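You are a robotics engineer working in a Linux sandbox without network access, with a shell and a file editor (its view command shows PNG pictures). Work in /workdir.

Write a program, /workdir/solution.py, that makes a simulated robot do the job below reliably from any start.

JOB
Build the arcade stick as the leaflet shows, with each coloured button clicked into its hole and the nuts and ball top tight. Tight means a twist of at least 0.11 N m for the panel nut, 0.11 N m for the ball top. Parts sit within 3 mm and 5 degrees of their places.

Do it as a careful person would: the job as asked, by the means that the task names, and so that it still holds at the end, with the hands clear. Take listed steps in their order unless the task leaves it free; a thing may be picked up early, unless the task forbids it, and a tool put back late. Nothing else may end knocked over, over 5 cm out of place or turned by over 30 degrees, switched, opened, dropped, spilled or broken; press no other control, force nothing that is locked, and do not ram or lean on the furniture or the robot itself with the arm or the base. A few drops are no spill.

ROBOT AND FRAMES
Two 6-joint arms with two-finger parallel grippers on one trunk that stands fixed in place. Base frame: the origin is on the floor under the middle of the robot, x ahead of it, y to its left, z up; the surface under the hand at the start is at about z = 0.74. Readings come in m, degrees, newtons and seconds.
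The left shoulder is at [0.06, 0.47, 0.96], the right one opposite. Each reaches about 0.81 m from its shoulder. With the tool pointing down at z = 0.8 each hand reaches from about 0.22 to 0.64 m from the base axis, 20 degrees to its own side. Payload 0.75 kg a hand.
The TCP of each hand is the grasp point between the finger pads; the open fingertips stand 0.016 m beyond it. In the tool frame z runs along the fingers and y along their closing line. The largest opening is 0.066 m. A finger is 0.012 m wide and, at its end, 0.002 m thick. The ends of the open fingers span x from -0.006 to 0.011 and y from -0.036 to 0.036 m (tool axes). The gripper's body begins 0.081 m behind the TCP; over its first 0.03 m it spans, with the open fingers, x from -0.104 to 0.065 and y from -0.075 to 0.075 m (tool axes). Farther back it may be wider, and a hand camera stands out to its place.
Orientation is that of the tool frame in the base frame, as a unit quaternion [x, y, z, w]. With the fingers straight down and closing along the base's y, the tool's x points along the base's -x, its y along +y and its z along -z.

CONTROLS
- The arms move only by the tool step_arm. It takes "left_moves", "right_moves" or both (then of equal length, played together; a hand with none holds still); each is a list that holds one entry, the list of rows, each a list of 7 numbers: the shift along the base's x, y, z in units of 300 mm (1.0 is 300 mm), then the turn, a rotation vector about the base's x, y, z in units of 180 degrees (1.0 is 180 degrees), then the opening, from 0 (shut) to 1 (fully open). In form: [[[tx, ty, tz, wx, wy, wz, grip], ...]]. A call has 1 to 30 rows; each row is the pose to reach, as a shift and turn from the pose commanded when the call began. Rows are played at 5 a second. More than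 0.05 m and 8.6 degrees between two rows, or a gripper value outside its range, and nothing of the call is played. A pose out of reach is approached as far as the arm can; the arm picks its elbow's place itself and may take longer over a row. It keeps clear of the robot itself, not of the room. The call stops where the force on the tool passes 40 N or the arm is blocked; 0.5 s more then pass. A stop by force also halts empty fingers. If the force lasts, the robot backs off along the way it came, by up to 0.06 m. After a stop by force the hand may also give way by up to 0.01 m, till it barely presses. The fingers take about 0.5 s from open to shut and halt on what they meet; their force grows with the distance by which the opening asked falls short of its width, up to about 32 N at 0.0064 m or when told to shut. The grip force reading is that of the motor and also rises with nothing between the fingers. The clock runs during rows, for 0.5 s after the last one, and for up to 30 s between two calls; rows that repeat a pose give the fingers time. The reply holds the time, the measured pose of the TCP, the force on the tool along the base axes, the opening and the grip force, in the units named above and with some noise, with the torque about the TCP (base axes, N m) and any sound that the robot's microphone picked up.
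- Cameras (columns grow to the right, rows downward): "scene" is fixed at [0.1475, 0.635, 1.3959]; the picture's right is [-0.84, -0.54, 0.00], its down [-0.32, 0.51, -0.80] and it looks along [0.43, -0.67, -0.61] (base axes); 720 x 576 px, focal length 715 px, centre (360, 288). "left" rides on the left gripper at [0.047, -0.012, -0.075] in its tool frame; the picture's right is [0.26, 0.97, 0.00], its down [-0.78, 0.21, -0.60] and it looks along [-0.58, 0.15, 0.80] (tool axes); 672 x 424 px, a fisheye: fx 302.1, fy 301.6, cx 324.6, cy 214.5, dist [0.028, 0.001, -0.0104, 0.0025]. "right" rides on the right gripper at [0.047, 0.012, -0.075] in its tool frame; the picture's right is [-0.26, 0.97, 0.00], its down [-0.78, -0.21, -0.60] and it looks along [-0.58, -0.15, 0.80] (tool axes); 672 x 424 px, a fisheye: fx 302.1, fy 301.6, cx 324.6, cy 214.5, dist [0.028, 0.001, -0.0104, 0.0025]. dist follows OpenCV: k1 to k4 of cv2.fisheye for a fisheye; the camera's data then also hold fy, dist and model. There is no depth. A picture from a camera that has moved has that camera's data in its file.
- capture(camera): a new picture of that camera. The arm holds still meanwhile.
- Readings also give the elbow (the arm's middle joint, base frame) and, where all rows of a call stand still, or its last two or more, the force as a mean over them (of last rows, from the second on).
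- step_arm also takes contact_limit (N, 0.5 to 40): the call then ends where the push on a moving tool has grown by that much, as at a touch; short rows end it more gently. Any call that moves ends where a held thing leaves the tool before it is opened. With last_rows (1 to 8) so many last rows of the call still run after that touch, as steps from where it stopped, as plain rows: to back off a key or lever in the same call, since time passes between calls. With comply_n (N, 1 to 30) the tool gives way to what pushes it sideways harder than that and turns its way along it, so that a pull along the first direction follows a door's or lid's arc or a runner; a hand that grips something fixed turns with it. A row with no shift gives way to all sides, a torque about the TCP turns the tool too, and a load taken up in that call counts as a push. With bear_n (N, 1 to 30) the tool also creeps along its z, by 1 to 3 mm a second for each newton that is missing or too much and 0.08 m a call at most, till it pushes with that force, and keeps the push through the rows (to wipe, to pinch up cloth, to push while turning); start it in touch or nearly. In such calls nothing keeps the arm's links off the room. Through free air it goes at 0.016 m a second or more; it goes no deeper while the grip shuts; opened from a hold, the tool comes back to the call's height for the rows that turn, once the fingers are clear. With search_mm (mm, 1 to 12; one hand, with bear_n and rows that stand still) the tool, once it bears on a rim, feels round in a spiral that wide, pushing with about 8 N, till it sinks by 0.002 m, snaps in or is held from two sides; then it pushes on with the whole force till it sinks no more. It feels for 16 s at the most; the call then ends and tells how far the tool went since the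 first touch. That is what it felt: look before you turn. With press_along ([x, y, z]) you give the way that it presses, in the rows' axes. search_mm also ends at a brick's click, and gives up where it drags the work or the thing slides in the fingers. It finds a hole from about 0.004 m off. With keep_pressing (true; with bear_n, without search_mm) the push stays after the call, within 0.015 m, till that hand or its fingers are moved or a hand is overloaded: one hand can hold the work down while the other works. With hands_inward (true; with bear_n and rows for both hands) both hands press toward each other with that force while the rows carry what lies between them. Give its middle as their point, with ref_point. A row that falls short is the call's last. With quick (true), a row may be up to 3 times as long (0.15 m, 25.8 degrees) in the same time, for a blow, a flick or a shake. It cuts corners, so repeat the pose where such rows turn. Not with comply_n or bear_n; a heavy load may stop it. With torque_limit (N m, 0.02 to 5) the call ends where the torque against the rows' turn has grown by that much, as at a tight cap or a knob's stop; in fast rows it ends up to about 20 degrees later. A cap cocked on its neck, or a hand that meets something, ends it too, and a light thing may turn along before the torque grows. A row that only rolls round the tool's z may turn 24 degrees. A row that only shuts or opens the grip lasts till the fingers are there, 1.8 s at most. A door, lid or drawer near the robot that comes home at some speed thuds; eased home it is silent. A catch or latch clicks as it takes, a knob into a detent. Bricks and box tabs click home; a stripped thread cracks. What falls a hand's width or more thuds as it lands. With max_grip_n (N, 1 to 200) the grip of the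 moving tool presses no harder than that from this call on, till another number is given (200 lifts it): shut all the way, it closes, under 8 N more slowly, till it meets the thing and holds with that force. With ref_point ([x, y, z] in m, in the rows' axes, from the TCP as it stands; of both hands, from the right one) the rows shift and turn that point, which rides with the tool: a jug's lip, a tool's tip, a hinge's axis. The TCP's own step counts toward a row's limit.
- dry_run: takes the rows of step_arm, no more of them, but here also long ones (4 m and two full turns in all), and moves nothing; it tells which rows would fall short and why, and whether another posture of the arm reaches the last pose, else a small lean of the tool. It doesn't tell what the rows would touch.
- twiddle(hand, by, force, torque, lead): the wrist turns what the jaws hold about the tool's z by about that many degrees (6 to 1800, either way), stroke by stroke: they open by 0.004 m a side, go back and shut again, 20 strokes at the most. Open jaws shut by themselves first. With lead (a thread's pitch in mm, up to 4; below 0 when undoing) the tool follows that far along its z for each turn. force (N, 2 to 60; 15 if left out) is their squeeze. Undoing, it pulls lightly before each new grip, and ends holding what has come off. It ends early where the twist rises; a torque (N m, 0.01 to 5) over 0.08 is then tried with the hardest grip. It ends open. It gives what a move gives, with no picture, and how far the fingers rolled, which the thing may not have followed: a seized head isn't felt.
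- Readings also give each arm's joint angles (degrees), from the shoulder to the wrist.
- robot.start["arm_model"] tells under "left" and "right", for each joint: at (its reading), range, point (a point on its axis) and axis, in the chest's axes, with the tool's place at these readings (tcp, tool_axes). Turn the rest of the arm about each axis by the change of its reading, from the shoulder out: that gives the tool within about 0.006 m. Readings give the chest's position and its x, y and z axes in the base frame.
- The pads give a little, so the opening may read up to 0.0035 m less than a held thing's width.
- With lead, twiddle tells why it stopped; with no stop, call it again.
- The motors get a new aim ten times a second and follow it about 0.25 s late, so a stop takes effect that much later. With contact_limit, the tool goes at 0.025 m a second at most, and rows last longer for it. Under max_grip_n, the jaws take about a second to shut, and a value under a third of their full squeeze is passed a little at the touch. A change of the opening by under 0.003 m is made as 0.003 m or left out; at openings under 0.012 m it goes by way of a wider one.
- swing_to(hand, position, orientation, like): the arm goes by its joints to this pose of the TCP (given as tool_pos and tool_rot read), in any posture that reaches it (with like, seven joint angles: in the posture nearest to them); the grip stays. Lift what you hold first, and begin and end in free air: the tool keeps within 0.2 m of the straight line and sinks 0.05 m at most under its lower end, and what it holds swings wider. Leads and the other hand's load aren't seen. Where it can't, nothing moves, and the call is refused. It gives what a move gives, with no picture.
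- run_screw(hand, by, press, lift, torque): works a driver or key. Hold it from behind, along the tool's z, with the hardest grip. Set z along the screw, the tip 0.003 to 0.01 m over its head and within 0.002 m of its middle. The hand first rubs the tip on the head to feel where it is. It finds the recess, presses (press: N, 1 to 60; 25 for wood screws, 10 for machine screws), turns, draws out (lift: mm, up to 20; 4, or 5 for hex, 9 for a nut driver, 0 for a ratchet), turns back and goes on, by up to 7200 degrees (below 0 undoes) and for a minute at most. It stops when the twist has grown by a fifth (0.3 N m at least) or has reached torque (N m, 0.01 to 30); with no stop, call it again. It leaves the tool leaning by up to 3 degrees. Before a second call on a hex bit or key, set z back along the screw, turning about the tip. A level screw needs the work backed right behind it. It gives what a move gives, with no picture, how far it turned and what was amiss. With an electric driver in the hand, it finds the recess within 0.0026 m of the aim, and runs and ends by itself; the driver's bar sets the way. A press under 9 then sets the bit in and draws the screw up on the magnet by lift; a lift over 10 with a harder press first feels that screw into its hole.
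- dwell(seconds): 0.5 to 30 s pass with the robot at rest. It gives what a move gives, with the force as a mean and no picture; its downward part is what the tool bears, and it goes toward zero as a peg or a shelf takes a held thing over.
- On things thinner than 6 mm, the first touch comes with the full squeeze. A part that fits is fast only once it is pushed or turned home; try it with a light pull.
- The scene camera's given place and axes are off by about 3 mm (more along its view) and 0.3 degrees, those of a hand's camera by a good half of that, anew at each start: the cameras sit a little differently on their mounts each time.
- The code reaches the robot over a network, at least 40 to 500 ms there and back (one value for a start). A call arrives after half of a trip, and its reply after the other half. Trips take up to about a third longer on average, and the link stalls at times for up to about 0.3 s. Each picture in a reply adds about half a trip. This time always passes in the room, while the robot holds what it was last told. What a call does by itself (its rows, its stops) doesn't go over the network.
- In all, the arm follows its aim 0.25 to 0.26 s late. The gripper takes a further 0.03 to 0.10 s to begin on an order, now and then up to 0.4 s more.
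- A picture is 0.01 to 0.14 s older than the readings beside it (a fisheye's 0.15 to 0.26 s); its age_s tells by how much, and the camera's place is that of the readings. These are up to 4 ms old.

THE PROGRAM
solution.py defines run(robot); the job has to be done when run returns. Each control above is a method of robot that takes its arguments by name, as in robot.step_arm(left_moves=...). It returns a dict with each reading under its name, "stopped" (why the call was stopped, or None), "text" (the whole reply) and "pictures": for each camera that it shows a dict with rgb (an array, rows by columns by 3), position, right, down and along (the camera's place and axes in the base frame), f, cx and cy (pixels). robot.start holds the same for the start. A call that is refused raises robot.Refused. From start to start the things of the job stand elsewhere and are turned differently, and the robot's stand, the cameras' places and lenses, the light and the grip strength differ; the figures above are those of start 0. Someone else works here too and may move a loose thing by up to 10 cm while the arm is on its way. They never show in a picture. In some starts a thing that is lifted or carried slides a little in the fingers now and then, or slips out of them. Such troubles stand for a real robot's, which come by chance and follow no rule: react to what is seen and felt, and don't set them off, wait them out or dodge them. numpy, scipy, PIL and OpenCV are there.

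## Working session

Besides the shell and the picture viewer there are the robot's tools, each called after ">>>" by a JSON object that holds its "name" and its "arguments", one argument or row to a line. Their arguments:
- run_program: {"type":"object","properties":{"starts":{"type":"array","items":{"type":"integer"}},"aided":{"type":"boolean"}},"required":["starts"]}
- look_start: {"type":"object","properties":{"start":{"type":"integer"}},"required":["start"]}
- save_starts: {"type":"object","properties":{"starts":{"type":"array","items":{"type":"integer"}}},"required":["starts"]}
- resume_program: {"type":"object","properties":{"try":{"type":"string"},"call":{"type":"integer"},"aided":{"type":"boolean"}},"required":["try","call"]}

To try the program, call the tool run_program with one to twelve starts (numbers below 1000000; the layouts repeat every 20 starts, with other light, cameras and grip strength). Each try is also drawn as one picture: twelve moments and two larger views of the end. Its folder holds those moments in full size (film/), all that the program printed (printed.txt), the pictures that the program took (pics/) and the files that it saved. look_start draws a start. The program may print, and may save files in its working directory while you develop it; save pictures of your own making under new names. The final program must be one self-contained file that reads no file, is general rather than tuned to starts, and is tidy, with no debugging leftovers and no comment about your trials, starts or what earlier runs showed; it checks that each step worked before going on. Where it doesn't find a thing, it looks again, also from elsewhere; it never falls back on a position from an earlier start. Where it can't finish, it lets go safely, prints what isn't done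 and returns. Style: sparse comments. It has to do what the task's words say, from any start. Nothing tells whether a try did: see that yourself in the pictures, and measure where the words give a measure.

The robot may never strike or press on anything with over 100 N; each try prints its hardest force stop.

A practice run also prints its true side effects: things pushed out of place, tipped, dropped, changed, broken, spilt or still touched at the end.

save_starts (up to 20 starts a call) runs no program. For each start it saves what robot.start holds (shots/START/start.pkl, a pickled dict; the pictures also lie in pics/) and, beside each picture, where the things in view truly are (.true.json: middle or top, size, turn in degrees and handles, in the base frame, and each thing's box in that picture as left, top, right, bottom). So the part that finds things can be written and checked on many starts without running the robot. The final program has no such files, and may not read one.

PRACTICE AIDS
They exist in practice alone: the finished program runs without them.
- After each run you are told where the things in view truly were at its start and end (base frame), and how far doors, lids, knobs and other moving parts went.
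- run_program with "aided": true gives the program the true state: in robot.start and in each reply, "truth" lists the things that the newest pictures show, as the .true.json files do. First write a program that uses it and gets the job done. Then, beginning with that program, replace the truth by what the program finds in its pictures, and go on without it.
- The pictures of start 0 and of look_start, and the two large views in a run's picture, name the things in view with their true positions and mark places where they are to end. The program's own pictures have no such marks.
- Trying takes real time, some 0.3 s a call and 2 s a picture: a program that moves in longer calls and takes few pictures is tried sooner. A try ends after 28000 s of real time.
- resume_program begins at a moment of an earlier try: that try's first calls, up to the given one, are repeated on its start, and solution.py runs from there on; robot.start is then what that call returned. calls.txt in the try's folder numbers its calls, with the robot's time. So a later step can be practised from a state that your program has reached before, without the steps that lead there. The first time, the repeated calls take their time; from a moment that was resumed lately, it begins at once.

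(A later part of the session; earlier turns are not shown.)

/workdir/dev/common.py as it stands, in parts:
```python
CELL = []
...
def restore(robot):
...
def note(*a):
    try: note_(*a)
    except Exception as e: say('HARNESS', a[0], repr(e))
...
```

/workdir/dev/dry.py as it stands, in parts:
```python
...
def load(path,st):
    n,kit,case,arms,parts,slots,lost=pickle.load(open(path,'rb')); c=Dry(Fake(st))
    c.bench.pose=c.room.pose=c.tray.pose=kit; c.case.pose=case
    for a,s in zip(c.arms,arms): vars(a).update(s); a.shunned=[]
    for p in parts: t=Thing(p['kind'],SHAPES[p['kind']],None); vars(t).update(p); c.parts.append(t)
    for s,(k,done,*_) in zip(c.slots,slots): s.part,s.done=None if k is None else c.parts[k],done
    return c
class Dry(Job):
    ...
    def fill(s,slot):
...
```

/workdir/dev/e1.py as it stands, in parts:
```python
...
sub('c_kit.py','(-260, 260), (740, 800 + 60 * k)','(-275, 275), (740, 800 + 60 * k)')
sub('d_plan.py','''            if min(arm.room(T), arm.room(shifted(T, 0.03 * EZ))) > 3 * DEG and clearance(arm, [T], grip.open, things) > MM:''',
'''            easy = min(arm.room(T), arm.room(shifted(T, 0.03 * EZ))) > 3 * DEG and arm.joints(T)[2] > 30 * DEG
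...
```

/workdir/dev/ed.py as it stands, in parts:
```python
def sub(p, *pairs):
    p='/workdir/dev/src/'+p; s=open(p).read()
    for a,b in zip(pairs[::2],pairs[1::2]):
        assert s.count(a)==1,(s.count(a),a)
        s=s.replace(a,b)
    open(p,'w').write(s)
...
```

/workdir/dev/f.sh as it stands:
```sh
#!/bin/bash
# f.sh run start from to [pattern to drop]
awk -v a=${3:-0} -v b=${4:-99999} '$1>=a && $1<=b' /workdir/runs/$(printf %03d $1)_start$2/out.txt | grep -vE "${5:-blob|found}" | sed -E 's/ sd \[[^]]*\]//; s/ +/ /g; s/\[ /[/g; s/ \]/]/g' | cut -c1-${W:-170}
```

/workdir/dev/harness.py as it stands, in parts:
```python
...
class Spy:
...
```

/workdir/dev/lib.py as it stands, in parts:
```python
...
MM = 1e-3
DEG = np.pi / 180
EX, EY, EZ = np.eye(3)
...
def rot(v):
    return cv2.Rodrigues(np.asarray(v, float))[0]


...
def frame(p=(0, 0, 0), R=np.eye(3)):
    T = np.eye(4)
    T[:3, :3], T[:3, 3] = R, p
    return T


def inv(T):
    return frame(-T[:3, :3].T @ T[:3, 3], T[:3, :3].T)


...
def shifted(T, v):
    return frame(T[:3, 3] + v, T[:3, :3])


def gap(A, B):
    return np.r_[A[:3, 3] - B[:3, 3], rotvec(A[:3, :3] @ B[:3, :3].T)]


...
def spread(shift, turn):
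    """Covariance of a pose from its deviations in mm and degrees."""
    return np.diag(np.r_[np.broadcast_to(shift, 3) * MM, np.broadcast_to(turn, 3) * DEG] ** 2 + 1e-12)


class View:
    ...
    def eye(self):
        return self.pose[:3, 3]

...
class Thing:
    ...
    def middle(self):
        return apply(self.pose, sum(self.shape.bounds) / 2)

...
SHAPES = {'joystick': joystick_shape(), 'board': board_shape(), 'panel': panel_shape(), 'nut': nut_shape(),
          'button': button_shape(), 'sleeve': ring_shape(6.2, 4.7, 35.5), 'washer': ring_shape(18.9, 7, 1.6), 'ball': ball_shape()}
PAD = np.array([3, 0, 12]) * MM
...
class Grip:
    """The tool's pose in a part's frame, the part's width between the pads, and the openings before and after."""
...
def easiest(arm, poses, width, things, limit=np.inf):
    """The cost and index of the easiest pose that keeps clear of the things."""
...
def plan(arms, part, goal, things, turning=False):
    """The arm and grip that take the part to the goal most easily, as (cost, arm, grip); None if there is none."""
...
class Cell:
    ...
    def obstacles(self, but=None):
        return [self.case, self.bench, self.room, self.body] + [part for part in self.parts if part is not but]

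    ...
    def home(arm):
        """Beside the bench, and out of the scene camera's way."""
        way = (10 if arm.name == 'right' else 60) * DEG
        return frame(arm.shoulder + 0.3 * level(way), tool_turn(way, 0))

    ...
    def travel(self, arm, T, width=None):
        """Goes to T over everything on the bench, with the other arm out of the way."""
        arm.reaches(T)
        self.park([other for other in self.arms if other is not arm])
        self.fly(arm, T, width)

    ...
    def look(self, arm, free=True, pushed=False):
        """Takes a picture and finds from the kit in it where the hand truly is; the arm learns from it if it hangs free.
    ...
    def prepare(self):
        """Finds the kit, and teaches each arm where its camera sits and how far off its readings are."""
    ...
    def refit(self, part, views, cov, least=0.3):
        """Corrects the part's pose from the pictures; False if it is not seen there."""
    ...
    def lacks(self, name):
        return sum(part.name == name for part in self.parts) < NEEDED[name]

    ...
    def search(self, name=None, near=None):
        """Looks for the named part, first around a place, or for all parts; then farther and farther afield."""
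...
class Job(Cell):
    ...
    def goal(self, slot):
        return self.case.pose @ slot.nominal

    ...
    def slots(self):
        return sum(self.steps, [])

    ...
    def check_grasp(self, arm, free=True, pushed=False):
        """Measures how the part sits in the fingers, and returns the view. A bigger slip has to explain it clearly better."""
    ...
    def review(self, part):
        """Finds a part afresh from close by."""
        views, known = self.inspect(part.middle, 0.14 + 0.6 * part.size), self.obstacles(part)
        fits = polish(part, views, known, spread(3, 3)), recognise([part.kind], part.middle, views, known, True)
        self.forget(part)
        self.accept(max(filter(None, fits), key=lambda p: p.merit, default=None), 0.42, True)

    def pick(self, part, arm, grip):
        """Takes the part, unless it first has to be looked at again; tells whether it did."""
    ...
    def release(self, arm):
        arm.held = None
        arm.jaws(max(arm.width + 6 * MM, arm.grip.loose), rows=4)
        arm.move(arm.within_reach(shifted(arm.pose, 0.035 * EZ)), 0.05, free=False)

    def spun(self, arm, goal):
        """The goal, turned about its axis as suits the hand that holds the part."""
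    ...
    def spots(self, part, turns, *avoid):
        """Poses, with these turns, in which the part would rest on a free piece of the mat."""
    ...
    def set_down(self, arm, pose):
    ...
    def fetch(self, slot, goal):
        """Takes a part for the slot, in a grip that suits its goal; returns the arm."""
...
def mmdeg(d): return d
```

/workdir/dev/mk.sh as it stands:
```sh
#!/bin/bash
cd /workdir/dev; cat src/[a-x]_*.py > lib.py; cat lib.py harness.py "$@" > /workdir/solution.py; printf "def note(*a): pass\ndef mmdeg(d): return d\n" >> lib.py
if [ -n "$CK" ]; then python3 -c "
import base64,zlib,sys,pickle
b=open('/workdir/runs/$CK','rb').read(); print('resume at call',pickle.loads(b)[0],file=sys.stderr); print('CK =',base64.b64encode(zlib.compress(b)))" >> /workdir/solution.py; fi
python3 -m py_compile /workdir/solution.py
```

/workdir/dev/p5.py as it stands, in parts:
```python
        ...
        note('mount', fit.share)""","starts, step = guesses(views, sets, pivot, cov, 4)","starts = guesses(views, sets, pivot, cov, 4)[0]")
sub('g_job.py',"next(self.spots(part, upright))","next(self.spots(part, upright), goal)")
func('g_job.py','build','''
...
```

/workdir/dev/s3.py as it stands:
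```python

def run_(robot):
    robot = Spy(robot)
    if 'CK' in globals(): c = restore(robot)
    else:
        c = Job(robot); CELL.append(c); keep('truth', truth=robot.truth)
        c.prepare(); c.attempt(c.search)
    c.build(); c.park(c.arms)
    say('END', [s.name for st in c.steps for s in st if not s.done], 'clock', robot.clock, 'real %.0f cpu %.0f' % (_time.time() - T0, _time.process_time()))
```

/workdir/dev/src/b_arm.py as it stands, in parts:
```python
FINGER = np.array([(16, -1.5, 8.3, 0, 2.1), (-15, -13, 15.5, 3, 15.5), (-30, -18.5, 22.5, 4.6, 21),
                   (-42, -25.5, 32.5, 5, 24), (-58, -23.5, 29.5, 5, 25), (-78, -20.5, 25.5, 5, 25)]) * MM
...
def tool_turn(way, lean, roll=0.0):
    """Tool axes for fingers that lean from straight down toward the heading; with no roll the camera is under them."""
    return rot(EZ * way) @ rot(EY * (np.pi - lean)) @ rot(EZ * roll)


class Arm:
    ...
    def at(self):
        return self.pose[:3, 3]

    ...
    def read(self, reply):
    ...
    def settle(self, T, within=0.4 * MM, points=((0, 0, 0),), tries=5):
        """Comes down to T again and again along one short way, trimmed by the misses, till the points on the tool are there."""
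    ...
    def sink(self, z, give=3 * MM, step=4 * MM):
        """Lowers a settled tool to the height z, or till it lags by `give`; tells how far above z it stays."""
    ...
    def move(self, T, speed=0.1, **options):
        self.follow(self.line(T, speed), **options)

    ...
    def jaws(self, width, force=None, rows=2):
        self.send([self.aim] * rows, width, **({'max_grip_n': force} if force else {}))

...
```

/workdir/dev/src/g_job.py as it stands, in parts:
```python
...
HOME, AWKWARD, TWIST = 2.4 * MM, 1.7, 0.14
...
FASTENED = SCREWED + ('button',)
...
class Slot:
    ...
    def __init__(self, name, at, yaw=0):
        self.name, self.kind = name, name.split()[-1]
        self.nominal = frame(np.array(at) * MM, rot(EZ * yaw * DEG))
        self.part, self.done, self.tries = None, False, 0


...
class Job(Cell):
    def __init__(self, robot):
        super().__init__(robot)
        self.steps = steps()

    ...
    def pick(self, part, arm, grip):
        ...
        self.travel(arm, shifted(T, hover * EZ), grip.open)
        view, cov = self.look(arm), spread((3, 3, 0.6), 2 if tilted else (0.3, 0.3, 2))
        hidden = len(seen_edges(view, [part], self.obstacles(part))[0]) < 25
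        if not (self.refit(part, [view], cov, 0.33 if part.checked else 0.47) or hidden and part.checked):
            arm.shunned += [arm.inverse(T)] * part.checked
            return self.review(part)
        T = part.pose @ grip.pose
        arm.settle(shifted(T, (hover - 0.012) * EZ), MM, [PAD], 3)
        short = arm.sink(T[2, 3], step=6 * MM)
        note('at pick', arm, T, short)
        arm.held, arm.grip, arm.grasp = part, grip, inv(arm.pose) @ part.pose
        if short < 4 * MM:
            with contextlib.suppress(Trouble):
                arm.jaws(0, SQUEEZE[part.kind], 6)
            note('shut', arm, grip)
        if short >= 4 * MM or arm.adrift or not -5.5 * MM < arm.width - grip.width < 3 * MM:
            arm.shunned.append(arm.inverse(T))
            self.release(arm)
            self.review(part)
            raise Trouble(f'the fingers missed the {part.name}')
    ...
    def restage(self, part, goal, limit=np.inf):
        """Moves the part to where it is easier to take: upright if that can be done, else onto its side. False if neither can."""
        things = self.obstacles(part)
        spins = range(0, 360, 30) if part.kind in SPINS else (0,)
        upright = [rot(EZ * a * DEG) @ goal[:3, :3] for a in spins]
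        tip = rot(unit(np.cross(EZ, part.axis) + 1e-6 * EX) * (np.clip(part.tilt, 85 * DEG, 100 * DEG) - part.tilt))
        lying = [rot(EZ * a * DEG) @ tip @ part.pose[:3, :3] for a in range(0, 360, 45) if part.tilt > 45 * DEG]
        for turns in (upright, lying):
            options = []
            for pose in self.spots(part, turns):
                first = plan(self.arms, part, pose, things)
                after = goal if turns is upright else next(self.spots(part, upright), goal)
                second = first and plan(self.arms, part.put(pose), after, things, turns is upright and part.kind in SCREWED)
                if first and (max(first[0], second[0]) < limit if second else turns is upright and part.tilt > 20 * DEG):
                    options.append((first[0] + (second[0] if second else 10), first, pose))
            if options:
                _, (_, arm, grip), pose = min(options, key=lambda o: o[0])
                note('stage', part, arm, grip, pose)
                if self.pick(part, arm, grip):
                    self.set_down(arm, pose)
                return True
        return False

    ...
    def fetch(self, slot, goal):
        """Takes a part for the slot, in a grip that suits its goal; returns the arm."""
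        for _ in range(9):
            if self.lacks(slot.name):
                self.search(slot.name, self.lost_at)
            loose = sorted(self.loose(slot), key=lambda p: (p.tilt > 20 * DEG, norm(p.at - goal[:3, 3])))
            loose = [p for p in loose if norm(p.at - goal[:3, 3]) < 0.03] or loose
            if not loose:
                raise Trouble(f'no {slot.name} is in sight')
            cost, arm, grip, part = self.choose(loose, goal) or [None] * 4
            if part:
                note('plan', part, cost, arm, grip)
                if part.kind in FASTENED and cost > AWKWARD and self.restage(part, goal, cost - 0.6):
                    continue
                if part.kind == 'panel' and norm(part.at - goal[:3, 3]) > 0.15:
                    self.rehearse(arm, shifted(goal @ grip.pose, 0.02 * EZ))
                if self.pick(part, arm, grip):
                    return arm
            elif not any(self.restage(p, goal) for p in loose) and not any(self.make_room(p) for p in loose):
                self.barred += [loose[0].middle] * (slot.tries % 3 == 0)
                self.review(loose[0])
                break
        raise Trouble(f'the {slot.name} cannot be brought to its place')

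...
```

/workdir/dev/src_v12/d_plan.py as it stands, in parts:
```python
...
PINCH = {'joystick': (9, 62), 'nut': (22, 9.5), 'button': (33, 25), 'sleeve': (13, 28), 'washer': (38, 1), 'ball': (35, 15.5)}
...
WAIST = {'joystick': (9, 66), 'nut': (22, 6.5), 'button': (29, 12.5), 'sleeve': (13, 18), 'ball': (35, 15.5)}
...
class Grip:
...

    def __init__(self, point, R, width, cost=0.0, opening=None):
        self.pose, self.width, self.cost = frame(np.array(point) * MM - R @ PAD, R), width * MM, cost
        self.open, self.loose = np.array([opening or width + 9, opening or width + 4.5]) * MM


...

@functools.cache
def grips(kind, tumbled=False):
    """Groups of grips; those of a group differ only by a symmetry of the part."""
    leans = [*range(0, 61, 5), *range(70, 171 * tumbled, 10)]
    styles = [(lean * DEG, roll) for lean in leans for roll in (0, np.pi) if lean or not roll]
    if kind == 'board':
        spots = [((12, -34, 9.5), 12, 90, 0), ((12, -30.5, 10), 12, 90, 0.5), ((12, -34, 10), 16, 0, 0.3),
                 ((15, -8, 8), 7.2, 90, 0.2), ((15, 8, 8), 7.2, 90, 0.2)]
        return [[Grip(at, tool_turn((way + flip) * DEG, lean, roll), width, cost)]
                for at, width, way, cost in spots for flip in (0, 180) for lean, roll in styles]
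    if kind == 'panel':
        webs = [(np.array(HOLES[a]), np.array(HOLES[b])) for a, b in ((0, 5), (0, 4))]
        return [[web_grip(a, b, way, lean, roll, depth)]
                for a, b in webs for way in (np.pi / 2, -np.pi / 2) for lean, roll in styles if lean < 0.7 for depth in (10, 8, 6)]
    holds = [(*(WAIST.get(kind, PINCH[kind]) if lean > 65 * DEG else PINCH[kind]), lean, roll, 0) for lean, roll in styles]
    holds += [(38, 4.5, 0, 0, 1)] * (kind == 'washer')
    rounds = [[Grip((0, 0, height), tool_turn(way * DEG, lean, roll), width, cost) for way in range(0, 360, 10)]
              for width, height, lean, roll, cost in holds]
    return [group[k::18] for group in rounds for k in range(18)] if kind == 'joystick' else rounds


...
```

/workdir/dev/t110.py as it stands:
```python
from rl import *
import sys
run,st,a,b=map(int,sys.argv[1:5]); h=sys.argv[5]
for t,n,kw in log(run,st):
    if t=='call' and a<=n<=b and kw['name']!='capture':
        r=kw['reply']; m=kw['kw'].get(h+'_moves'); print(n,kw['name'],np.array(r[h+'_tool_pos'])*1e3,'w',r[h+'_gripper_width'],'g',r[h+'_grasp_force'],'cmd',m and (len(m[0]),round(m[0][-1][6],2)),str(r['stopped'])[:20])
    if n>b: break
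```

View /workdir/runs/052_start191/film.png

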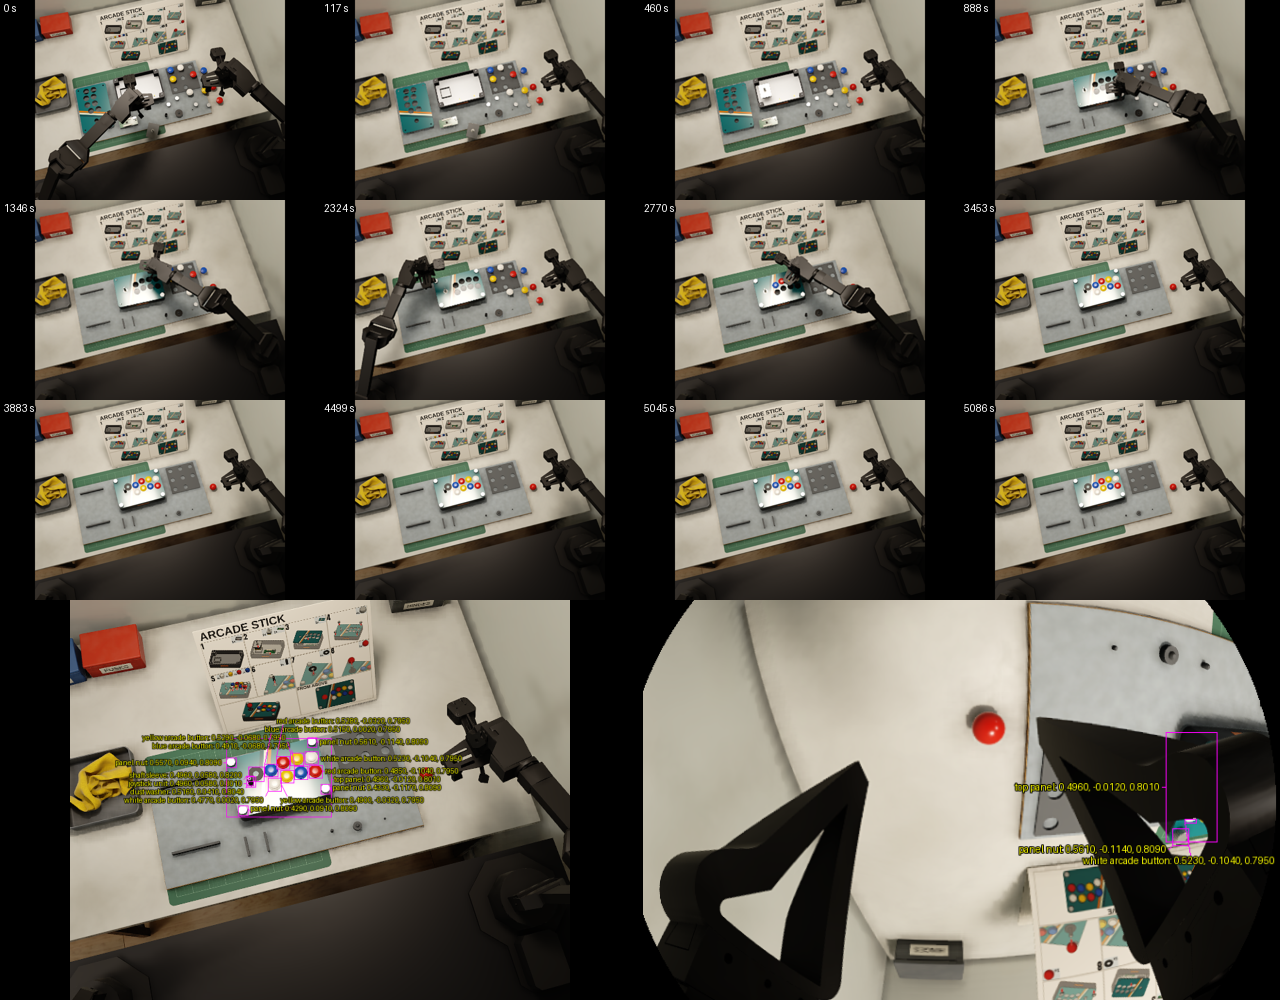

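```bash
cd /workdir/dev; W=150 ./f.sh 52 191 1352 1420 'truth|look' | cut -c1-150 | head -60; python3 t110.py 52 191 1362 1373 right
```

```text
1353 refit washer [0.49 -0.37 0.89 0.91 -0.63 -0.46] n 64 sh 0.80 -> [-168.14 -165.54 785.34]
1356 refit washer [0.01 -0.26 -0.09 0.41 0.31 -0.21] n 65 sh 0.84 -> [-6.23 65.13 857.49]
1357 settle 0 [2.93 0.1 5.13 0.43 -0.32 -0.4] [3.02 0.18 5.16]
1358 settle 1 [-0.55 -0.58 -1.24 -0.13 0.03 0.43] [-0.57 -0.59 -1.25]
1359 settle 2 [0.44 0.36 0.44 0. 0.24 -0.07] [0.39 0.35 0.43]
1360 settle 3 [1.61 -0.39 0.45 0.14 -0.12 0.03] [1.63 -0.36 0.46]
1361 settle 4 [0.12 0.27 -0.64 0.14 0.15 -0.05] [0.09 0.3 -0.64]
1362 refit washer [0.07 0.09 -0.06 0.11 0. -0.03] n 64 sh 0.85 -> [-4.85 67.93 849.72]
1362 seat 0 off 0.25 [0. -0.25 46.72 -0.01 -0.1 0.01]
1363 sink [-6.87 64.23 857.76] lag -1.1 [-0.1 -0.5 1.1]
1364 sink [-6.75 64.59 856.89] lag 1.2 [1. 1. 1.6]
1365 sink [-6.51 64.62 854.78] lag 1.9 [1.3 0.5 2.1]
1366 sink [-6.41 64.57 850.62] lag 0.4 [0.2 0.8 2.6]
1367 sink [-6.14 65.22 849.76] lag 2.5 [3.1 3.2 6.4]
1368 sink [-5.73 65.58 849.88] lag 5.3 [0.4 0.5 4.9]
1368 blocked [2.06 0.44 34.77 0.63 -0.43 -0.09]
1369 settle 0 [0.15 0.88 2.82 0.39 -0.11 -0.07] [0.18 0.96 2.85]
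1370 settle 1 [1.74 1.58 2.92 0.42 -0.2 0.03] [1.78 1.67 2.95]
1371 >> step_arm stopped in row 7 (right hand): the held thing left the tool; the commanded pose is now the measured one []
1371 TROUBLE the right hand did not get through: stopped in row 7 (right hand): the held thing left the tool; the commanded pose is now the measured o
1377 scene [0.68 0.47 -0.01 -0. -0. 0.14] 0.6406990550455411
1377 SLOT washer [1.63 70.18] clock 3303.3 real 2343 cpu 122 mem 426
1388 blob [-5. 68. 824.] black was:0.32/-3/t31
1388 blob [-5. 68. 803.] slot was:0.20/-10/t4 was:0.10/-43/t2 was:0.09/-62/t1 was:0.32/-3/t31
1398 refit sleeve [-0.24 0.15 -0.13 0.03 0.04 0.] n 125 sh 0.62 -> [-5.01 68.37 801.53]
1398 shaft [1.41 70.32]
1363 step_arm [494.7  55.2 851.8] w 0.0361 g 16.9 cmd (3, 0.0) None
1364 step_arm [494.8  55.6 850.9] w 0.0361 g 16.2 cmd (3, 0.0) None
1365 step_arm [495.   55.6 848.8] w 0.0361 g 16.3 cmd (3, 0.0) None
1366 step_arm [495.1  55.6 844.6] w 0.0361 g 17.1 cmd (3, 0.0) None
1367 step_arm [495.3  56.3 843.7] w 0.0361 g 16.1 cmd (3, 0.0) None
1368 step_arm [495.7  56.7 843.8] w 0.0361 g 16.3 cmd (3, 0.0) None
1369 step_arm [493.8  55.3 852.4] w 0.0361 g 16.4 cmd (8, 0.0) None
1370 step_arm [492.2  54.6 852.3] w 0.0361 g 16.4 cmd (7, 0.0) None
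1371 step_arm [493.   55.2 853.6] w 0.0047 g 19.4 cmd (7, 0.0) stopped in row 7 (ri
1372 step_arm [493.5  54.7 853.6] w 0.0426 g 0.0 cmd (4, 0.64) None
1373 step_arm [492.8  54.3 884. ] w 0.0426 g 0.0 cmd (8, 0.64) None
```

```bash
cd /workdir/dev; cp -r src src_v13; cat > s6.py <<'E'

def rim_grip(way, lean, roll, back=0.0):
    R = tool_turn(way, lean, roll)
    ends = (np.array([(x, 0, FINGER[0, 0]) for x in FINGER[0, 1:3]]) - PAD) @ R.T / MM
    tip = np.average(ends, 0, np.exp(-ends[:, 2] / 1.5))
    return Grip((-tip[0], -tip[1], 0.6 - ends[:, 2].min()), R, 38)

def run_(robot):
    robot = Spy(robot)
    if 'CK' in globals(): c = restore(robot); w = next(p for p in c.parts if p.kind == 'washer')
    else:
        c = Job(robot); CELL.append(c); c.prepare(); c.search()
        w = next(p for p in c.parts if p.kind == 'washer')
        pose = list(c.spots(w, [np.eye(3)]))[1]
        _, arm, grip = plan([c.right], w, shifted(pose, 0.008 * EZ), c.obstacles(w))
        c.pick(w, arm, grip)
        c.travel(arm, shifted(c.spun(arm, shifted(pose, 0.008 * EZ)) @ inv(arm.grasp), 0.02 * EZ)); arm.sink(arm.at[2] - 0.024, 2 * MM); c.release(arm)
        w.pose = pose; c.review(w); w = next(p for p in c.parts if p.kind == 'washer')
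        note('SLOT', c, c.slots[0])
    arm = c.right
    for lean, roll, force in TRIALS:
        gs = [rim_grip(way * DEG, lean * DEG, roll * DEG) for way in range(0, 360, 10)]
        k = easiest(arm, [w.pose @ g.pose for g in gs], gs[0].open, c.obstacles(w))[1]
        if k is None: print(lean, roll, 'no grip'); continue
        grip = gs[k]; c.travel(arm, shifted(w.pose @ grip.pose, 0.02 * EZ), grip.open)
        c.refit(w, [c.look(arm)], spread((3, 3, 0.6), (0.3, 0.3, 2))); T = w.pose @ grip.pose
        arm.settle(shifted(T, 0.008 * EZ), 0.6 * MM, [PAD], 4)
        short = arm.sink(T[2, 3] - 6 * MM, 2.5 * MM, 2 * MM); e = mmdeg(gap(arm.pose, T)); f = arm.force
        arm.held, arm.grip, arm.grasp = w, grip, inv(arm.pose) @ w.pose; home = w.pose.copy(); res = []
        try:
            arm.jaws(0, force, 8); res.append(arm.width * 1e3); c.look(arm, False)
            arm.move(shifted(arm.pose, 0.02 * EZ), 0.03); res.append(arm.width * 1e3)
            c.check_grasp(arm); res += [(w.at[2] - home[2, 3]) * 1e3, w.tilt / DEG]
            arm.sink(arm.at[2] - 0.022, 2 * MM)
        except Trouble as t: res.append(str(t)[:50])
        print(lean, roll, force, 'err', e[:3], f, res)
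        c.release(arm); w.pose = home; c.review(w); w = next(p for p in c.parts if p.kind == 'washer')
TRIALS = [(0, 0, 10), (15, 0, 10), (30, 0, 10), (30, 180, 10), (45, 0, 10), (25, 0, 20)]
E
./mk.sh common.py s6.py
```

```text
(no output)
```

>>> {"name": "run_program", "arguments": {
  "starts": [10],
  "aided": true
}}

```text
start 10: the program ran to its end; ended at 942 s after 322 calls; force stops 0; side effects: none; picture: runs/053_start10/film.png
truly, at the start (base frame, m): encoder board middle [0.3, 0.08, 0.766], turned -90.0 degrees; joystick unit middle [0.305, -0.076, 0.794], turned 6.0 degrees; top panel middle [0.415, 0.228, 0.765], turned 0.0 degrees; shaft sleeve middle [0.403, -0.154, 0.768], turned 120.0 degrees; dust washer middle [0.283, -0.175, 0.761], turned -90.0 degrees; panel nut middle [0.331, -0.158, 0.756], turned 9.0 degrees; panel nut middle [0.347, -0.209, 0.756], turned -90.0 degrees; panel nut middle [0.311, -0.331, 0.756], turned 171.0 degrees; panel nut middle [0.282, -0.394, 0.746], turned 13.0 degrees; blue arcade button middle [0.369, -0.367, 0.755], turned 136.0 degrees; red arcade button middle [0.409, -0.246, 0.765], turned -90.0 degrees; yellow arcade button middle [0.433, -0.389, 0.755], turned 26.0 degrees; white arcade button middle [0.353, -0.261, 0.765], turned 118.0 degrees; white arcade button middle [0.409, -0.192, 0.765], turned -90.0 degrees; yellow arcade button middle [0.461, -0.192, 0.765], turned -90.0 degrees; blue arcade button middle [0.513, -0.192, 0.765], turned -90.0 degrees
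truly, at the end (base frame, m): encoder board middle [0.3, 0.08, 0.766], turned -90.0 degrees; joystick unit middle [0.305, -0.076, 0.794], turned 6.0 degrees; top panel middle [0.415, 0.228, 0.765], turned 0.0 degrees; shaft sleeve middle [0.403, -0.154, 0.768], turned 120.0 degrees; dust washer middle [0.29, -0.005, 0.751], turned -78.0 degrees; panel nut middle [0.347, -0.209, 0.756], turned -90.0 degrees; panel nut middle [0.311, -0.331, 0.756], turned 171.0 degrees; panel nut middle [0.282, -0.394, 0.746], turned 13.0 degrees; blue arcade button middle [0.369, -0.367, 0.755], turned 136.0 degrees; red arcade button middle [0.409, -0.246, 0.765], turned -90.0 degrees; yellow arcade button middle [0.433, -0.389, 0.755], turned 26.0 degrees; white arcade button middle [0.353, -0.261, 0.765], turned 118.0 degrees; blue arcade button middle [0.513, -0.192, 0.765], turned -90.0 degrees; ball top middle [0.285, -0.248, 0.766], turned -90.0 degrees; stick kit board middle [0.395, -0.01, 0.752], turned -90.0 degrees; arcade stick case middle [0.45, -0.01, 0.78], turned -90.0 degrees
0 0 10 err [ 0.51 -1.06 -1.04] [-2.9 -3.1  9.8] [36.900000000000006, 36.900000000000006, np.float64(19.595281636105135), np.float64(2.006054195382034)]
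15 0 10 err [-0.79  0.85  4.2 ] [-1.   0.4  4.8] [0.0, 0.0, 'the washer left the fingers']
30 0 10 err [0.73 0.88 0.32] [-2.7 -4.6  7.5] [36.5, 36.5, np.float64(19.928186186329413), np.float64(1.503904456274579)]
30 180 no grip
45 0 no grip
25 0 20 err [ 0.42 -0.18  0.46] [-3.  -6.6 11.4] [35.7, 35.7, np.float64(24.666346881685676), np.float64(4.611895241405228)]
```

```bash
cd /workdir/dev; cat > p6.py <<'E'
from ed import *
sub('d_plan.py','''    def __init__(self, point, R, width, cost=0.0, opening=None):
        self.pose, self.width, self.cost = frame(np.array(point) * MM - R @ PAD, R), width * MM, cost
''','''    def __init__(self, point, R, width, cost=0.0, opening=None, scrapes=False):
        self.pose, self.width, self.cost, self.scrapes = frame(np.array(point) * MM - R @ PAD, R), width * MM, cost, scrapes
''','''@functools.cache
def grips(''','''def rim_grip(R):
    """The fingertips' lowest corners, which scrape over the ground, on the rim of a washer that lies flat."""
    corners = (np.array([(x, 0, FINGER[0, 0]) for x in FINGER[0, 1:3]]) - PAD) @ R.T / MM
    x, y, _ = np.average(corners, 0, np.exp(-corners[:, 2] / 1.5))
    return Grip((-x, -y, 1.2 - corners[:, 2].min()), R, PINCH['washer'][0], 3, scrapes=True)


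@functools.cache
def grips(''','''    holds = [(*(WAIST.get(kind, PINCH[kind]) if lean > 65 * DEG else PINCH[kind]), lean, roll, 0) for lean, roll in styles]
    holds += [(38, 4.5, 0, 0, 1)] * (kind == 'washer')
    rounds = [[Grip((0, 0, height), tool_turn(way * DEG, lean, roll), width, cost) for way in range(0, 360, 10)]
              for width, height, lean, roll, cost in holds]
''','''    ways, rounds = np.arange(0, 360, 10) * DEG, []
    for lean, roll in styles:
        width, height = WAIST.get(kind, PINCH[kind]) if lean > 65 * DEG else PINCH[kind]
        rounds.append([Grip((0, 0, height), tool_turn(way, lean, roll), width) for way in ways])
        if kind == 'washer' and lean < 50 * DEG:
            rounds.append([rim_grip(tool_turn(way, lean, roll)) for way in ways])
''')
sub('g_job.py','''        short = arm.sink(T[2, 3], step=6 * MM)
''','''        short = arm.sink(T[2, 3], step=6 * MM)
        if grip.scrapes:
            short = arm.sink(T[2, 3] - 5 * MM, step=2 * MM) - 5 * MM
''',"if first and (max(first[0], second[0]) < limit if second","if first and (max(first[0] - first[2].cost, second[0]) < limit if second",
"if part.kind in FASTENED and cost > AWKWARD and self.restage","if (part.kind in FASTENED or grip.scrapes) and cost > AWKWARD and self.restage")
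E
PYTHONPATH=. python3 p6.py; ./mk.sh common.py s3.py; cat dry.py | head -40
```

```text
# planning only: parts are moved by fiat
from rl import *
import sys,time,lib
def load(path,st):
    n,kit,case,arms,parts,slots,lost=pickle.load(open(path,'rb')); c=Dry(Fake(st))
    c.bench.pose=c.room.pose=c.tray.pose=kit; c.case.pose=case
    for a,s in zip(c.arms,arms): vars(a).update(s); a.shunned=[]
    for p in parts: t=Thing(p['kind'],SHAPES[p['kind']],None); vars(t).update(p); c.parts.append(t)
    for s,(k,done,*_) in zip(c.slots,slots): s.part,s.done=None if k is None else c.parts[k],done
    return c
class Dry(Job):
    def K(s,p): return (apply(inv(s.bench.pose),p)*1e3).round().astype(int)
    def pick(s,part,arm,grip):
        arm.held,arm.grip,arm.grasp,arm.width=part,grip,inv(grip.pose),grip.width; T=part.pose@grip.pose
        s.out.append(f"{part.name[:3]}{s.K(part.middle)[:2]}t{part.tilt/DEG:.0f} {arm.name[0]}{angle(T[:3,2],-EZ)/DEG:.0f}"+(f' w{grip.width*1e3:.1f} c{grip.cost:.2f}' if part.kind=='panel' else '')); return True
    def set_down(s,arm,pose):
        p=arm.held; p.pose=s.spun(arm,pose); arm.held=None
        if p.tilt>45*DEG and p.kind=='button': p.pose=resting(p.put(frame(p.at,rot(EZ*heading(p.axis))@rot(EY*82*DEG))),[s.bench]).pose
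    def search(s,*a): pass
    def travel(s,*a): pass
    def look(s,*a): pass
    def overview(s,*a): pass
    def review(s,*a): pass
    def rehearse(s,*a): pass
    def release(s,*a): pass
    def recheck(s,*a): pass
    def recover(s): print(s.out)
    def fill(s,slot):
        slot.tries+=4; s.out=[]; t=time.time()
        if slot.kind in ('panel','board'):
            a=s.left; near=.69 if slot.kind=='board' else .655; way=np.array((-.79,.61,0)); d=min(.053-(s.case.at-s.bench.at)@way,norm((a.shoulder-s.case.at)[:2])-near)
            if d>.012:
                a.grip=None; a.settle=a.jaws=a.move=lambda *x,**k:0; a.sink=lambda *x,**k:1; s.draw_case(a,near)
                if a.grip: s.out.append('drawn %.0f lean %.0f'%(d*1e3,angle(a.grip.pose[:3,2],-EZ)/DEG)); s.shift_stick(np.r_[d*way,0,0,0],s.case.at)
                else: s.out.append('NOT DRAWN')
        lift=SEATS[slot.kind][0]*MM; goal=s.goal(slot)
        arm=s.fetch(slot,shifted(goal,lift*EZ)); g=shifted(s.spun(arm,shifted(goal,lift*EZ)),-lift*EZ); p=slot.part=arm.held
        if slot.kind in SCREWED: s.out.append(f"turn{len(s.turnable(arm,g,lift))}")
        p.pose=g; arm.held=None
        if slot.kind in SCREWED: a,run=sweep(s.arms,p,s.obstacles(p)); s.out.append(f"sweep {a.name[0]}{angle(run[0].pose[:3,2],-EZ)/DEG:.0f}x{len(run)*5-5}")
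```

```bash
cd /workdir/dev; sed -n '41,80p' dry.py | head -12; cat > t117.py <<'E'
import re
src=open('dry.py').read(); exec(src[:src.index('    def fill(')])
for path,st in (('052_start191/ck_1377',191),('052_start180',180),('052_start189',189),('052_start193',193)):
  if '/' not in path: path+='/ck_'+[l for l in open(f'/workdir/runs/{path}/out.txt') if 'SLOT washer' in l][0].split()[0]
  for xy in ((22,53),(-20,56),(28,72),(2,97),(-25,85),(-100,60),(110,60)):
    c=load(f'/workdir/runs/{path}.pkl',st); c.out=[]
    c.parts=[p for p in c.parts if p.kind!='washer']
    w=Thing('washer',SHAPES['washer'],c.case.pose@frame(np.r_[xy,803 if abs(xy[0])<70 else 750 if xy[0]<0 else 750]*MM)); w.checked=True; c.parts.append(w)
    slot=c.slots[-2]; t=time.time()
    try: c.fetch(slot,shifted(c.goal(slot),.02*EZ))
    except Trouble as e: c.out.append(str(e))
    print(st,xy,c.out,'%.0fs'%(time.time()-t))
E
python3 t117.py
```

```text
        p.fitted=slot.done=True; print('  ',' > '.join(s.out),'%.0fs'%(time.time()-t) if time.time()-t>4 else '',end=';',flush=True)
if __name__=='__main__':
    for run,st in eval(sys.argv[1]):
        c=load(sorted(glob.glob(rdir(run,st)+'/ck_*.pkl'),key=lambda f:int(f.split('_')[-1][:-4]))[0],st); print('\n==',st)
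        if st==4:
            for col,at,R in (('yellow',(-19,-366,755),rot(EZ*250*DEG)@rot(EY*82*DEG)),('white',(13,-366,755),np.eye(3))):
                c.parts.append(Thing('button',SHAPES['button'],frame(c.place(*at)-R@(0,0,.015),R),col))
        if (run,st)==(37,0): c.parts[-1].pose=frame(c.place(62,-233,750))
        c.build()
191 (22, 53) ['was[16 51]t0 l40', 'was[-167 -165]t0 r35'] 16s
191 (-20, 56) ['was[-26  54]t0 r30', 'was[-167 -165]t0 r35'] 22s
191 (28, 72) ['was[21 70]t0 l40', 'was[-167 -165]t0 r35'] 17s
191 (2, 97) ['was[-5 95]t0 l40', 'was[-167 -165]t0 r35'] 19s
191 (-25, 85) ['was[-32  83]t0 r35', 'was[-167 -165]t0 r35'] 21s
191 (-100, 60) ['was[-106   56]t0 r25', 'was[-167 -165]t0 r35'] 26s
191 (110, 60) ['the washer cannot be brought to its place'] 2s
180 (22, 53) ['was[-23  84]t0 l25'] 4s
180 (-20, 56) ['was[-65  87]t0 r45', 'was[-167 -165]t0 r55'] 8s
180 (28, 72) ['was[-17 103]t0 l25'] 4s
180 (2, 97) ['was[-43 128]t0 l20'] 6s
180 (-25, 85) ['was[-70 116]t0 l20'] 6s
180 (-100, 60) ['was[-145   91]t0 l20'] 9s
180 (110, 60) ['the washer cannot be brought to its place'] 1s
189 (22, 53) ['was[-8 74]t0 r30', 'was[-167 -165]t0 r25'] 20s
189 (-20, 56) ['was[-50  77]t0 r20', 'was[-167 -165]t0 r25'] 26s
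189 (28, 72) ['was[-2 93]t0 r30', 'was[-167 -165]t0 r25'] 21s
189 (2, 97) ['was[-28 118]t0 r30', 'was[-167 -165]t0 r25'] 21s
189 (-25, 85) ['was[-55 106]t0 r25', 'was[-167 -165]t0 r25'] 23s
189 (-100, 60) ['was[-130   80]t0 r15', 'was[-167 -165]t0 r25'] 31s
189 (110, 60) ['the washer cannot be brought to its place'] 3s
193 (22, 53) ['was[-10  74]t0 l45', 'was[-167 -165]t0 r45'] 9s
193 (-20, 56) ['was[-52  77]t0 r35', 'was[-167 -165]t0 r45'] 17s
193 (28, 72) ['was[-4 93]t0 l45', 'was[-167 -165]t0 r45'] 12s
193 (2, 97) ['was[-30 118]t0 l45', 'was[-167 -165]t0 r45'] 13s
193 (-25, 85) ['was[-57 106]t0 l45', 'was[-167 -165]t0 r45'] 15s
193 (-100, 60) ['was[-132   80]t0 r30', 'was[-167 -165]t0 r45'] 21s
193 (110, 60) ['the washer cannot be brought to its place'] 2s
```

```bash
cd /workdir/dev; ls /workdir/runs/053_start10/ | grep ck; cat > s7.py <<'E'

def run_(robot):
    robot = Spy(robot); c = restore(robot)
    ball = lambda: next(p for p in c.parts if p.kind == 'ball')
    def truth(tag): print(tag, len(Spy.calls), [(x['centre'], x['yaw'], x['tilt']) for x in robot.truth or () if 'ball' in x['name']], 'est', ball().middle.round(3))
    for turn, drop in ((70, 0), (70, 0), (0, 0.03), (0, 0.09)):
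        b = ball(); b.pose = frame(b.middle - 0.0155 * EZ); b.checked = True
        pose = next(c.spots(b, [rot(EY * turn * DEG)]))
        _, arm, grip = plan([c.right], b, pose, c.obstacles(b))
        c.pick(b, arm, grip)
        if not drop: c.set_down(arm, pose)
        else:
            c.travel(arm, shifted(c.spun(arm, pose) @ inv(arm.grasp), drop * EZ)); arm.held = None; arm.jaws(0.06); robot.dwell(seconds=4); b.pose = pose
        c.review(ball())
        if c.lacks('ball'): print('lost', [(x['centre'], x['yaw'], x['tilt']) for x in robot.truth or () if 'ball' in x['name']]); c.search('ball', c.lost_at)
        truth(f'turn {turn} drop {drop} aim {pose[:3, 3].round(3)}')
E
CK=053_start10/$(ls /workdir/runs/053_start10/ | grep ck) ./mk.sh common.py s7.py
```

```text
ck_207.pklresume at call 207
```

```bash
cd /workdir/dev; ls; cat final.py; wc -l src/*.py
```

```text
D15.pkl
D6.pkl
ba.py
ba2.pkl
ba2.py
cam.py
cams.npy
common.py
common_v2.py
dry.py
e1.py
e10.py
e11.py
e2.py
e3.py
e4.py
e5.py
e6.py
e7.py
e8.py
e9.py
ed.py
explib.py
f.sh
final.py
final_solution.py
found_0.pkl
found_1.pkl
found_10.pkl
found_2.pkl
found_3.pkl
found_4.pkl
found_5.pkl
found_6.pkl
found_7.pkl
found_8.pkl
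found_9.pkl
g.pkl
g2.pkl
g3_1.0.pkl
g3_2.0.pkl
g4.pkl
harness.py
jt.py
kin.py
lags.pkl
lib.py
mk.sh
mont.py
o.png
o1.txt
o2.txt
o4.txt
p1.py
p2.py
p3.py
p4.py
p5.py
p6.py
pf2.py
pfit.py
plt.py
poses15.pkl
poses6.pkl
poses6b.pkl
r1.py
r2.py
r3.py
r3a.py
r4.py
r4a.py
r5.py
r6.py
r7.py
r8.py
rl.py
s1.py
s2.py
s3.py
s4.py
s5.py
s6.py
s7.py
show.py
src
src_v0
src_v1
src_v10
src_v11
src_v12
src_v13
src_v2
src_v3
src_v4
src_v5
src_v6
src_v7
src_v8
src_v9
sv.py
t.py
t1.py
t10.py
t100.py
t101.py
t102.py
t103.py
t104.py
t105.py
t106.py
t107.py
t108.py
t109.py
t11.py
t110.py
t111.py
t112.py
t113.py
t114.py
t115.py
t116.py
t117.py
t12.py
t13.py
t14.py
t15.py
t16.py
t17.py
t18.py
t19.py
t2.py
t20.py
t21.py
t22.py
t23.py
t24.py
t25.py
t26.py
t27.py
t28.py
t29.py
t3.py
t30.py
t31.py
t32.py
t33.py
t34.py
t35.py
t36.py
t37.py
t38.py
t39.py
t4.py
t40.py
t41.py
t42.py
t43.py
t44.py
t45.py
t46.py
t47.py
t48.py
t49.py
t5.py
t50.py
t51.py
t52.py
t53.py
t54.py
t55.py
t56.py
t57.py
t58.py
t59.py
t6.py
t60.py
t61.py
t62.py
t63.py
t64.py
t65.py
t66.py
t67.py
t7.py
t70.py
t71.py
t72.py
t73.py
t74.py
t75.py
t76.py
t77.py
t78.py
t79.py
t8.py
t80.py
t81.py
t82.py
t83.py
t84.py
t85.py
t86.py
t9.py
t90.py
t91.py
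t92.py
t93.py
t94.py
t95.py
t96.py
t97.py
t98.py
t99.py
trk.py
truth.py
x1.py
x2.py
x3.py
zoom.py
import ast,glob,re,sys,collections
s=''.join(open(f).read() for f in sorted(glob.glob('/workdir/dev/src/[a-x]_*.py')))
L=s.split('\n'); drop=set()
for n in ast.walk(ast.parse(s)):
    if isinstance(n,ast.Expr) and isinstance(n.value,ast.Call) and getattr(n.value.func,'id','')=='note': drop|=set(range(n.lineno-1,n.end_lineno))
    if isinstance(n,ast.FunctionDef) and n.name in ('ray','hit'): drop|=set(range(n.lineno-1,n.end_lineno+1))
s='\n'.join(l for i,l in enumerate(L) if i not in drop)
for a,b in [("self.d, self.info, self.cov, self.count = x[:6], info[:6, :6], np.linalg.inv(info + prior)[:6, :6], W.sum()","self.d, self.info, self.count = x[:6], info[:6, :6], W.sum()")]:
    assert a in s,a; s=s.replace(a,b)
open(sys.argv[1],'w').write(s)
T=ast.parse(s); loads=collections.Counter()
for n in ast.walk(T):
    if isinstance(n,ast.Name) and isinstance(n.ctx,ast.Load): loads[n.id]+=1
    if isinstance(n,ast.Attribute) and isinstance(n.ctx,ast.Load): loads[n.attr]+=1
import builtins
defined=set(dir(builtins))
for n in ast.walk(T):
    name=getattr(n,'name',None) if isinstance(n,(ast.FunctionDef,ast.ClassDef,ast.ExceptHandler)) else n.id if isinstance(n,ast.Name) and isinstance(n.ctx,ast.Store) else n.attr if isinstance(n,ast.Attribute) and isinstance(n.ctx,ast.Store) else (n.asname or n.name) if isinstance(n,ast.alias) else n.arg if isinstance(n,ast.arg) else None
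    if name: defined.add(name)
    if name and not loads[name] and not name.startswith('_') and name!='run': print('unused',name,n.lineno)
    if isinstance(n,ast.FunctionDef):
        st={m.id for m in ast.walk(n) if isinstance(m,ast.Name) and isinstance(m.ctx,ast.Store)}|{a.arg for a in n.args.args}; ld={m.id for m in ast.walk(n) if isinstance(m,ast.Name) and isinstance(m.ctx,ast.Load)}
        if st-ld-{'_','self'}: print('local',n.name,st-ld-{'_','self'})
print('undefined',{n.id for n in ast.walk(T) if isinstance(n,ast.Name)}-defined)
print(len(s.split('\n')),'lines; longest',max(map(len,s.split('\n'))),'over 140:',sum(len(l)>140 for l in s.split('\n')))
   494 src/a_geom.py
   333 src/b_arm.py
   156 src/c_kit.py
   169 src/d_plan.py
   156 src/e_find.py
   261 src/f_cell.py
   528 src/g_job.py
    15 src/h_run.py
  2112 total
```

>>> {"name": "resume_program", "arguments": {
  "try": "053_start10",
  "call": 207,
  "aided": true
}}

```text
start 10: the program ran to its end; ended at 1032 s after 139 calls; force stops 0; side effects: none; picture: runs/054_start10/film.png
truly, at the start (base frame, m): encoder board middle [0.3, 0.08, 0.766], turned -90.0 degrees; joystick unit middle [0.305, -0.076, 0.794], turned 6.0 degrees; top panel middle [0.415, 0.228, 0.765], turned 0.0 degrees; shaft sleeve middle [0.403, -0.154, 0.768], turned 120.0 degrees; dust washer middle [0.283, -0.175, 0.761], turned -90.0 degrees; panel nut middle [0.331, -0.158, 0.756], turned 9.0 degrees; panel nut middle [0.347, -0.209, 0.756], turned -90.0 degrees; panel nut middle [0.311, -0.331, 0.756], turned 171.0 degrees; panel nut middle [0.282, -0.394, 0.746], turned 13.0 degrees; blue arcade button middle [0.369, -0.367, 0.755], turned 136.0 degrees; red arcade button middle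 [0.409, -0.246, 0.765], turned -90.0 degrees; yellow arcade button middle [0.433, -0.389, 0.755], turned 26.0 degrees; white arcade button middle [0.353, -0.261, 0.765], turned 118.0 degrees; white arcade button middle [0.409, -0.192, 0.765], turned -90.0 degrees; yellow arcade button middle [0.461, -0.192, 0.765], turned -90.0 degrees; blue arcade button middle [0.513, -0.192, 0.765], turned -90.0 degrees
truly, at the end (base frame, m): encoder board middle [0.3, 0.08, 0.766], turned -90.0 degrees; joystick unit middle [0.305, -0.076, 0.794], turned 6.0 degrees; top panel middle [0.415, 0.228, 0.765], turned 0.0 degrees; shaft sleeve middle [0.403, -0.154, 0.768], turned 120.0 degrees; dust washer middle [0.281, -0.009, 0.751], turned -65.0 degrees; panel nut middle [0.331, -0.158, 0.756], turned 9.0 degrees; panel nut middle [0.347, -0.209, 0.756], turned -90.0 degrees; panel nut middle [0.311, -0.331, 0.756], turned 171.0 degrees; panel nut middle [0.282, -0.394, 0.746], turned 13.0 degrees; blue arcade button middle [0.369, -0.367, 0.755], turned 136.0 degrees; red arcade button middle [0.409, -0.246, 0.765], turned -90.0 degrees; yellow arcade button middle [0.433, -0.389, 0.755], turned 26.0 degrees; white arcade button middle [0.353, -0.261, 0.765], turned 118.0 degrees; white arcade button middle [0.409, -0.192, 0.765], turned -90.0 degrees; yellow arcade button middle [0.461, -0.192, 0.765], turned -90.0 degrees; blue arcade button middle [0.513, -0.192, 0.765], turned -90.0 degrees
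turn 70 drop 0 aim [ 0.27 -0.28  0.76] 252 [] est [ 0.28 -0.28  0.77]
turn 70 drop 0 aim [ 0.27 -0.28  0.76] 294 [] est [ 0.28 -0.28  0.77]
turn 0 drop 0.03 aim [ 0.28 -0.28  0.75] 320 [] est [ 0.28 -0.28  0.77]
turn 0 drop 0.09 aim [ 0.28 -0.28  0.75] 346 [] est [ 0.28 -0.28  0.77]
```

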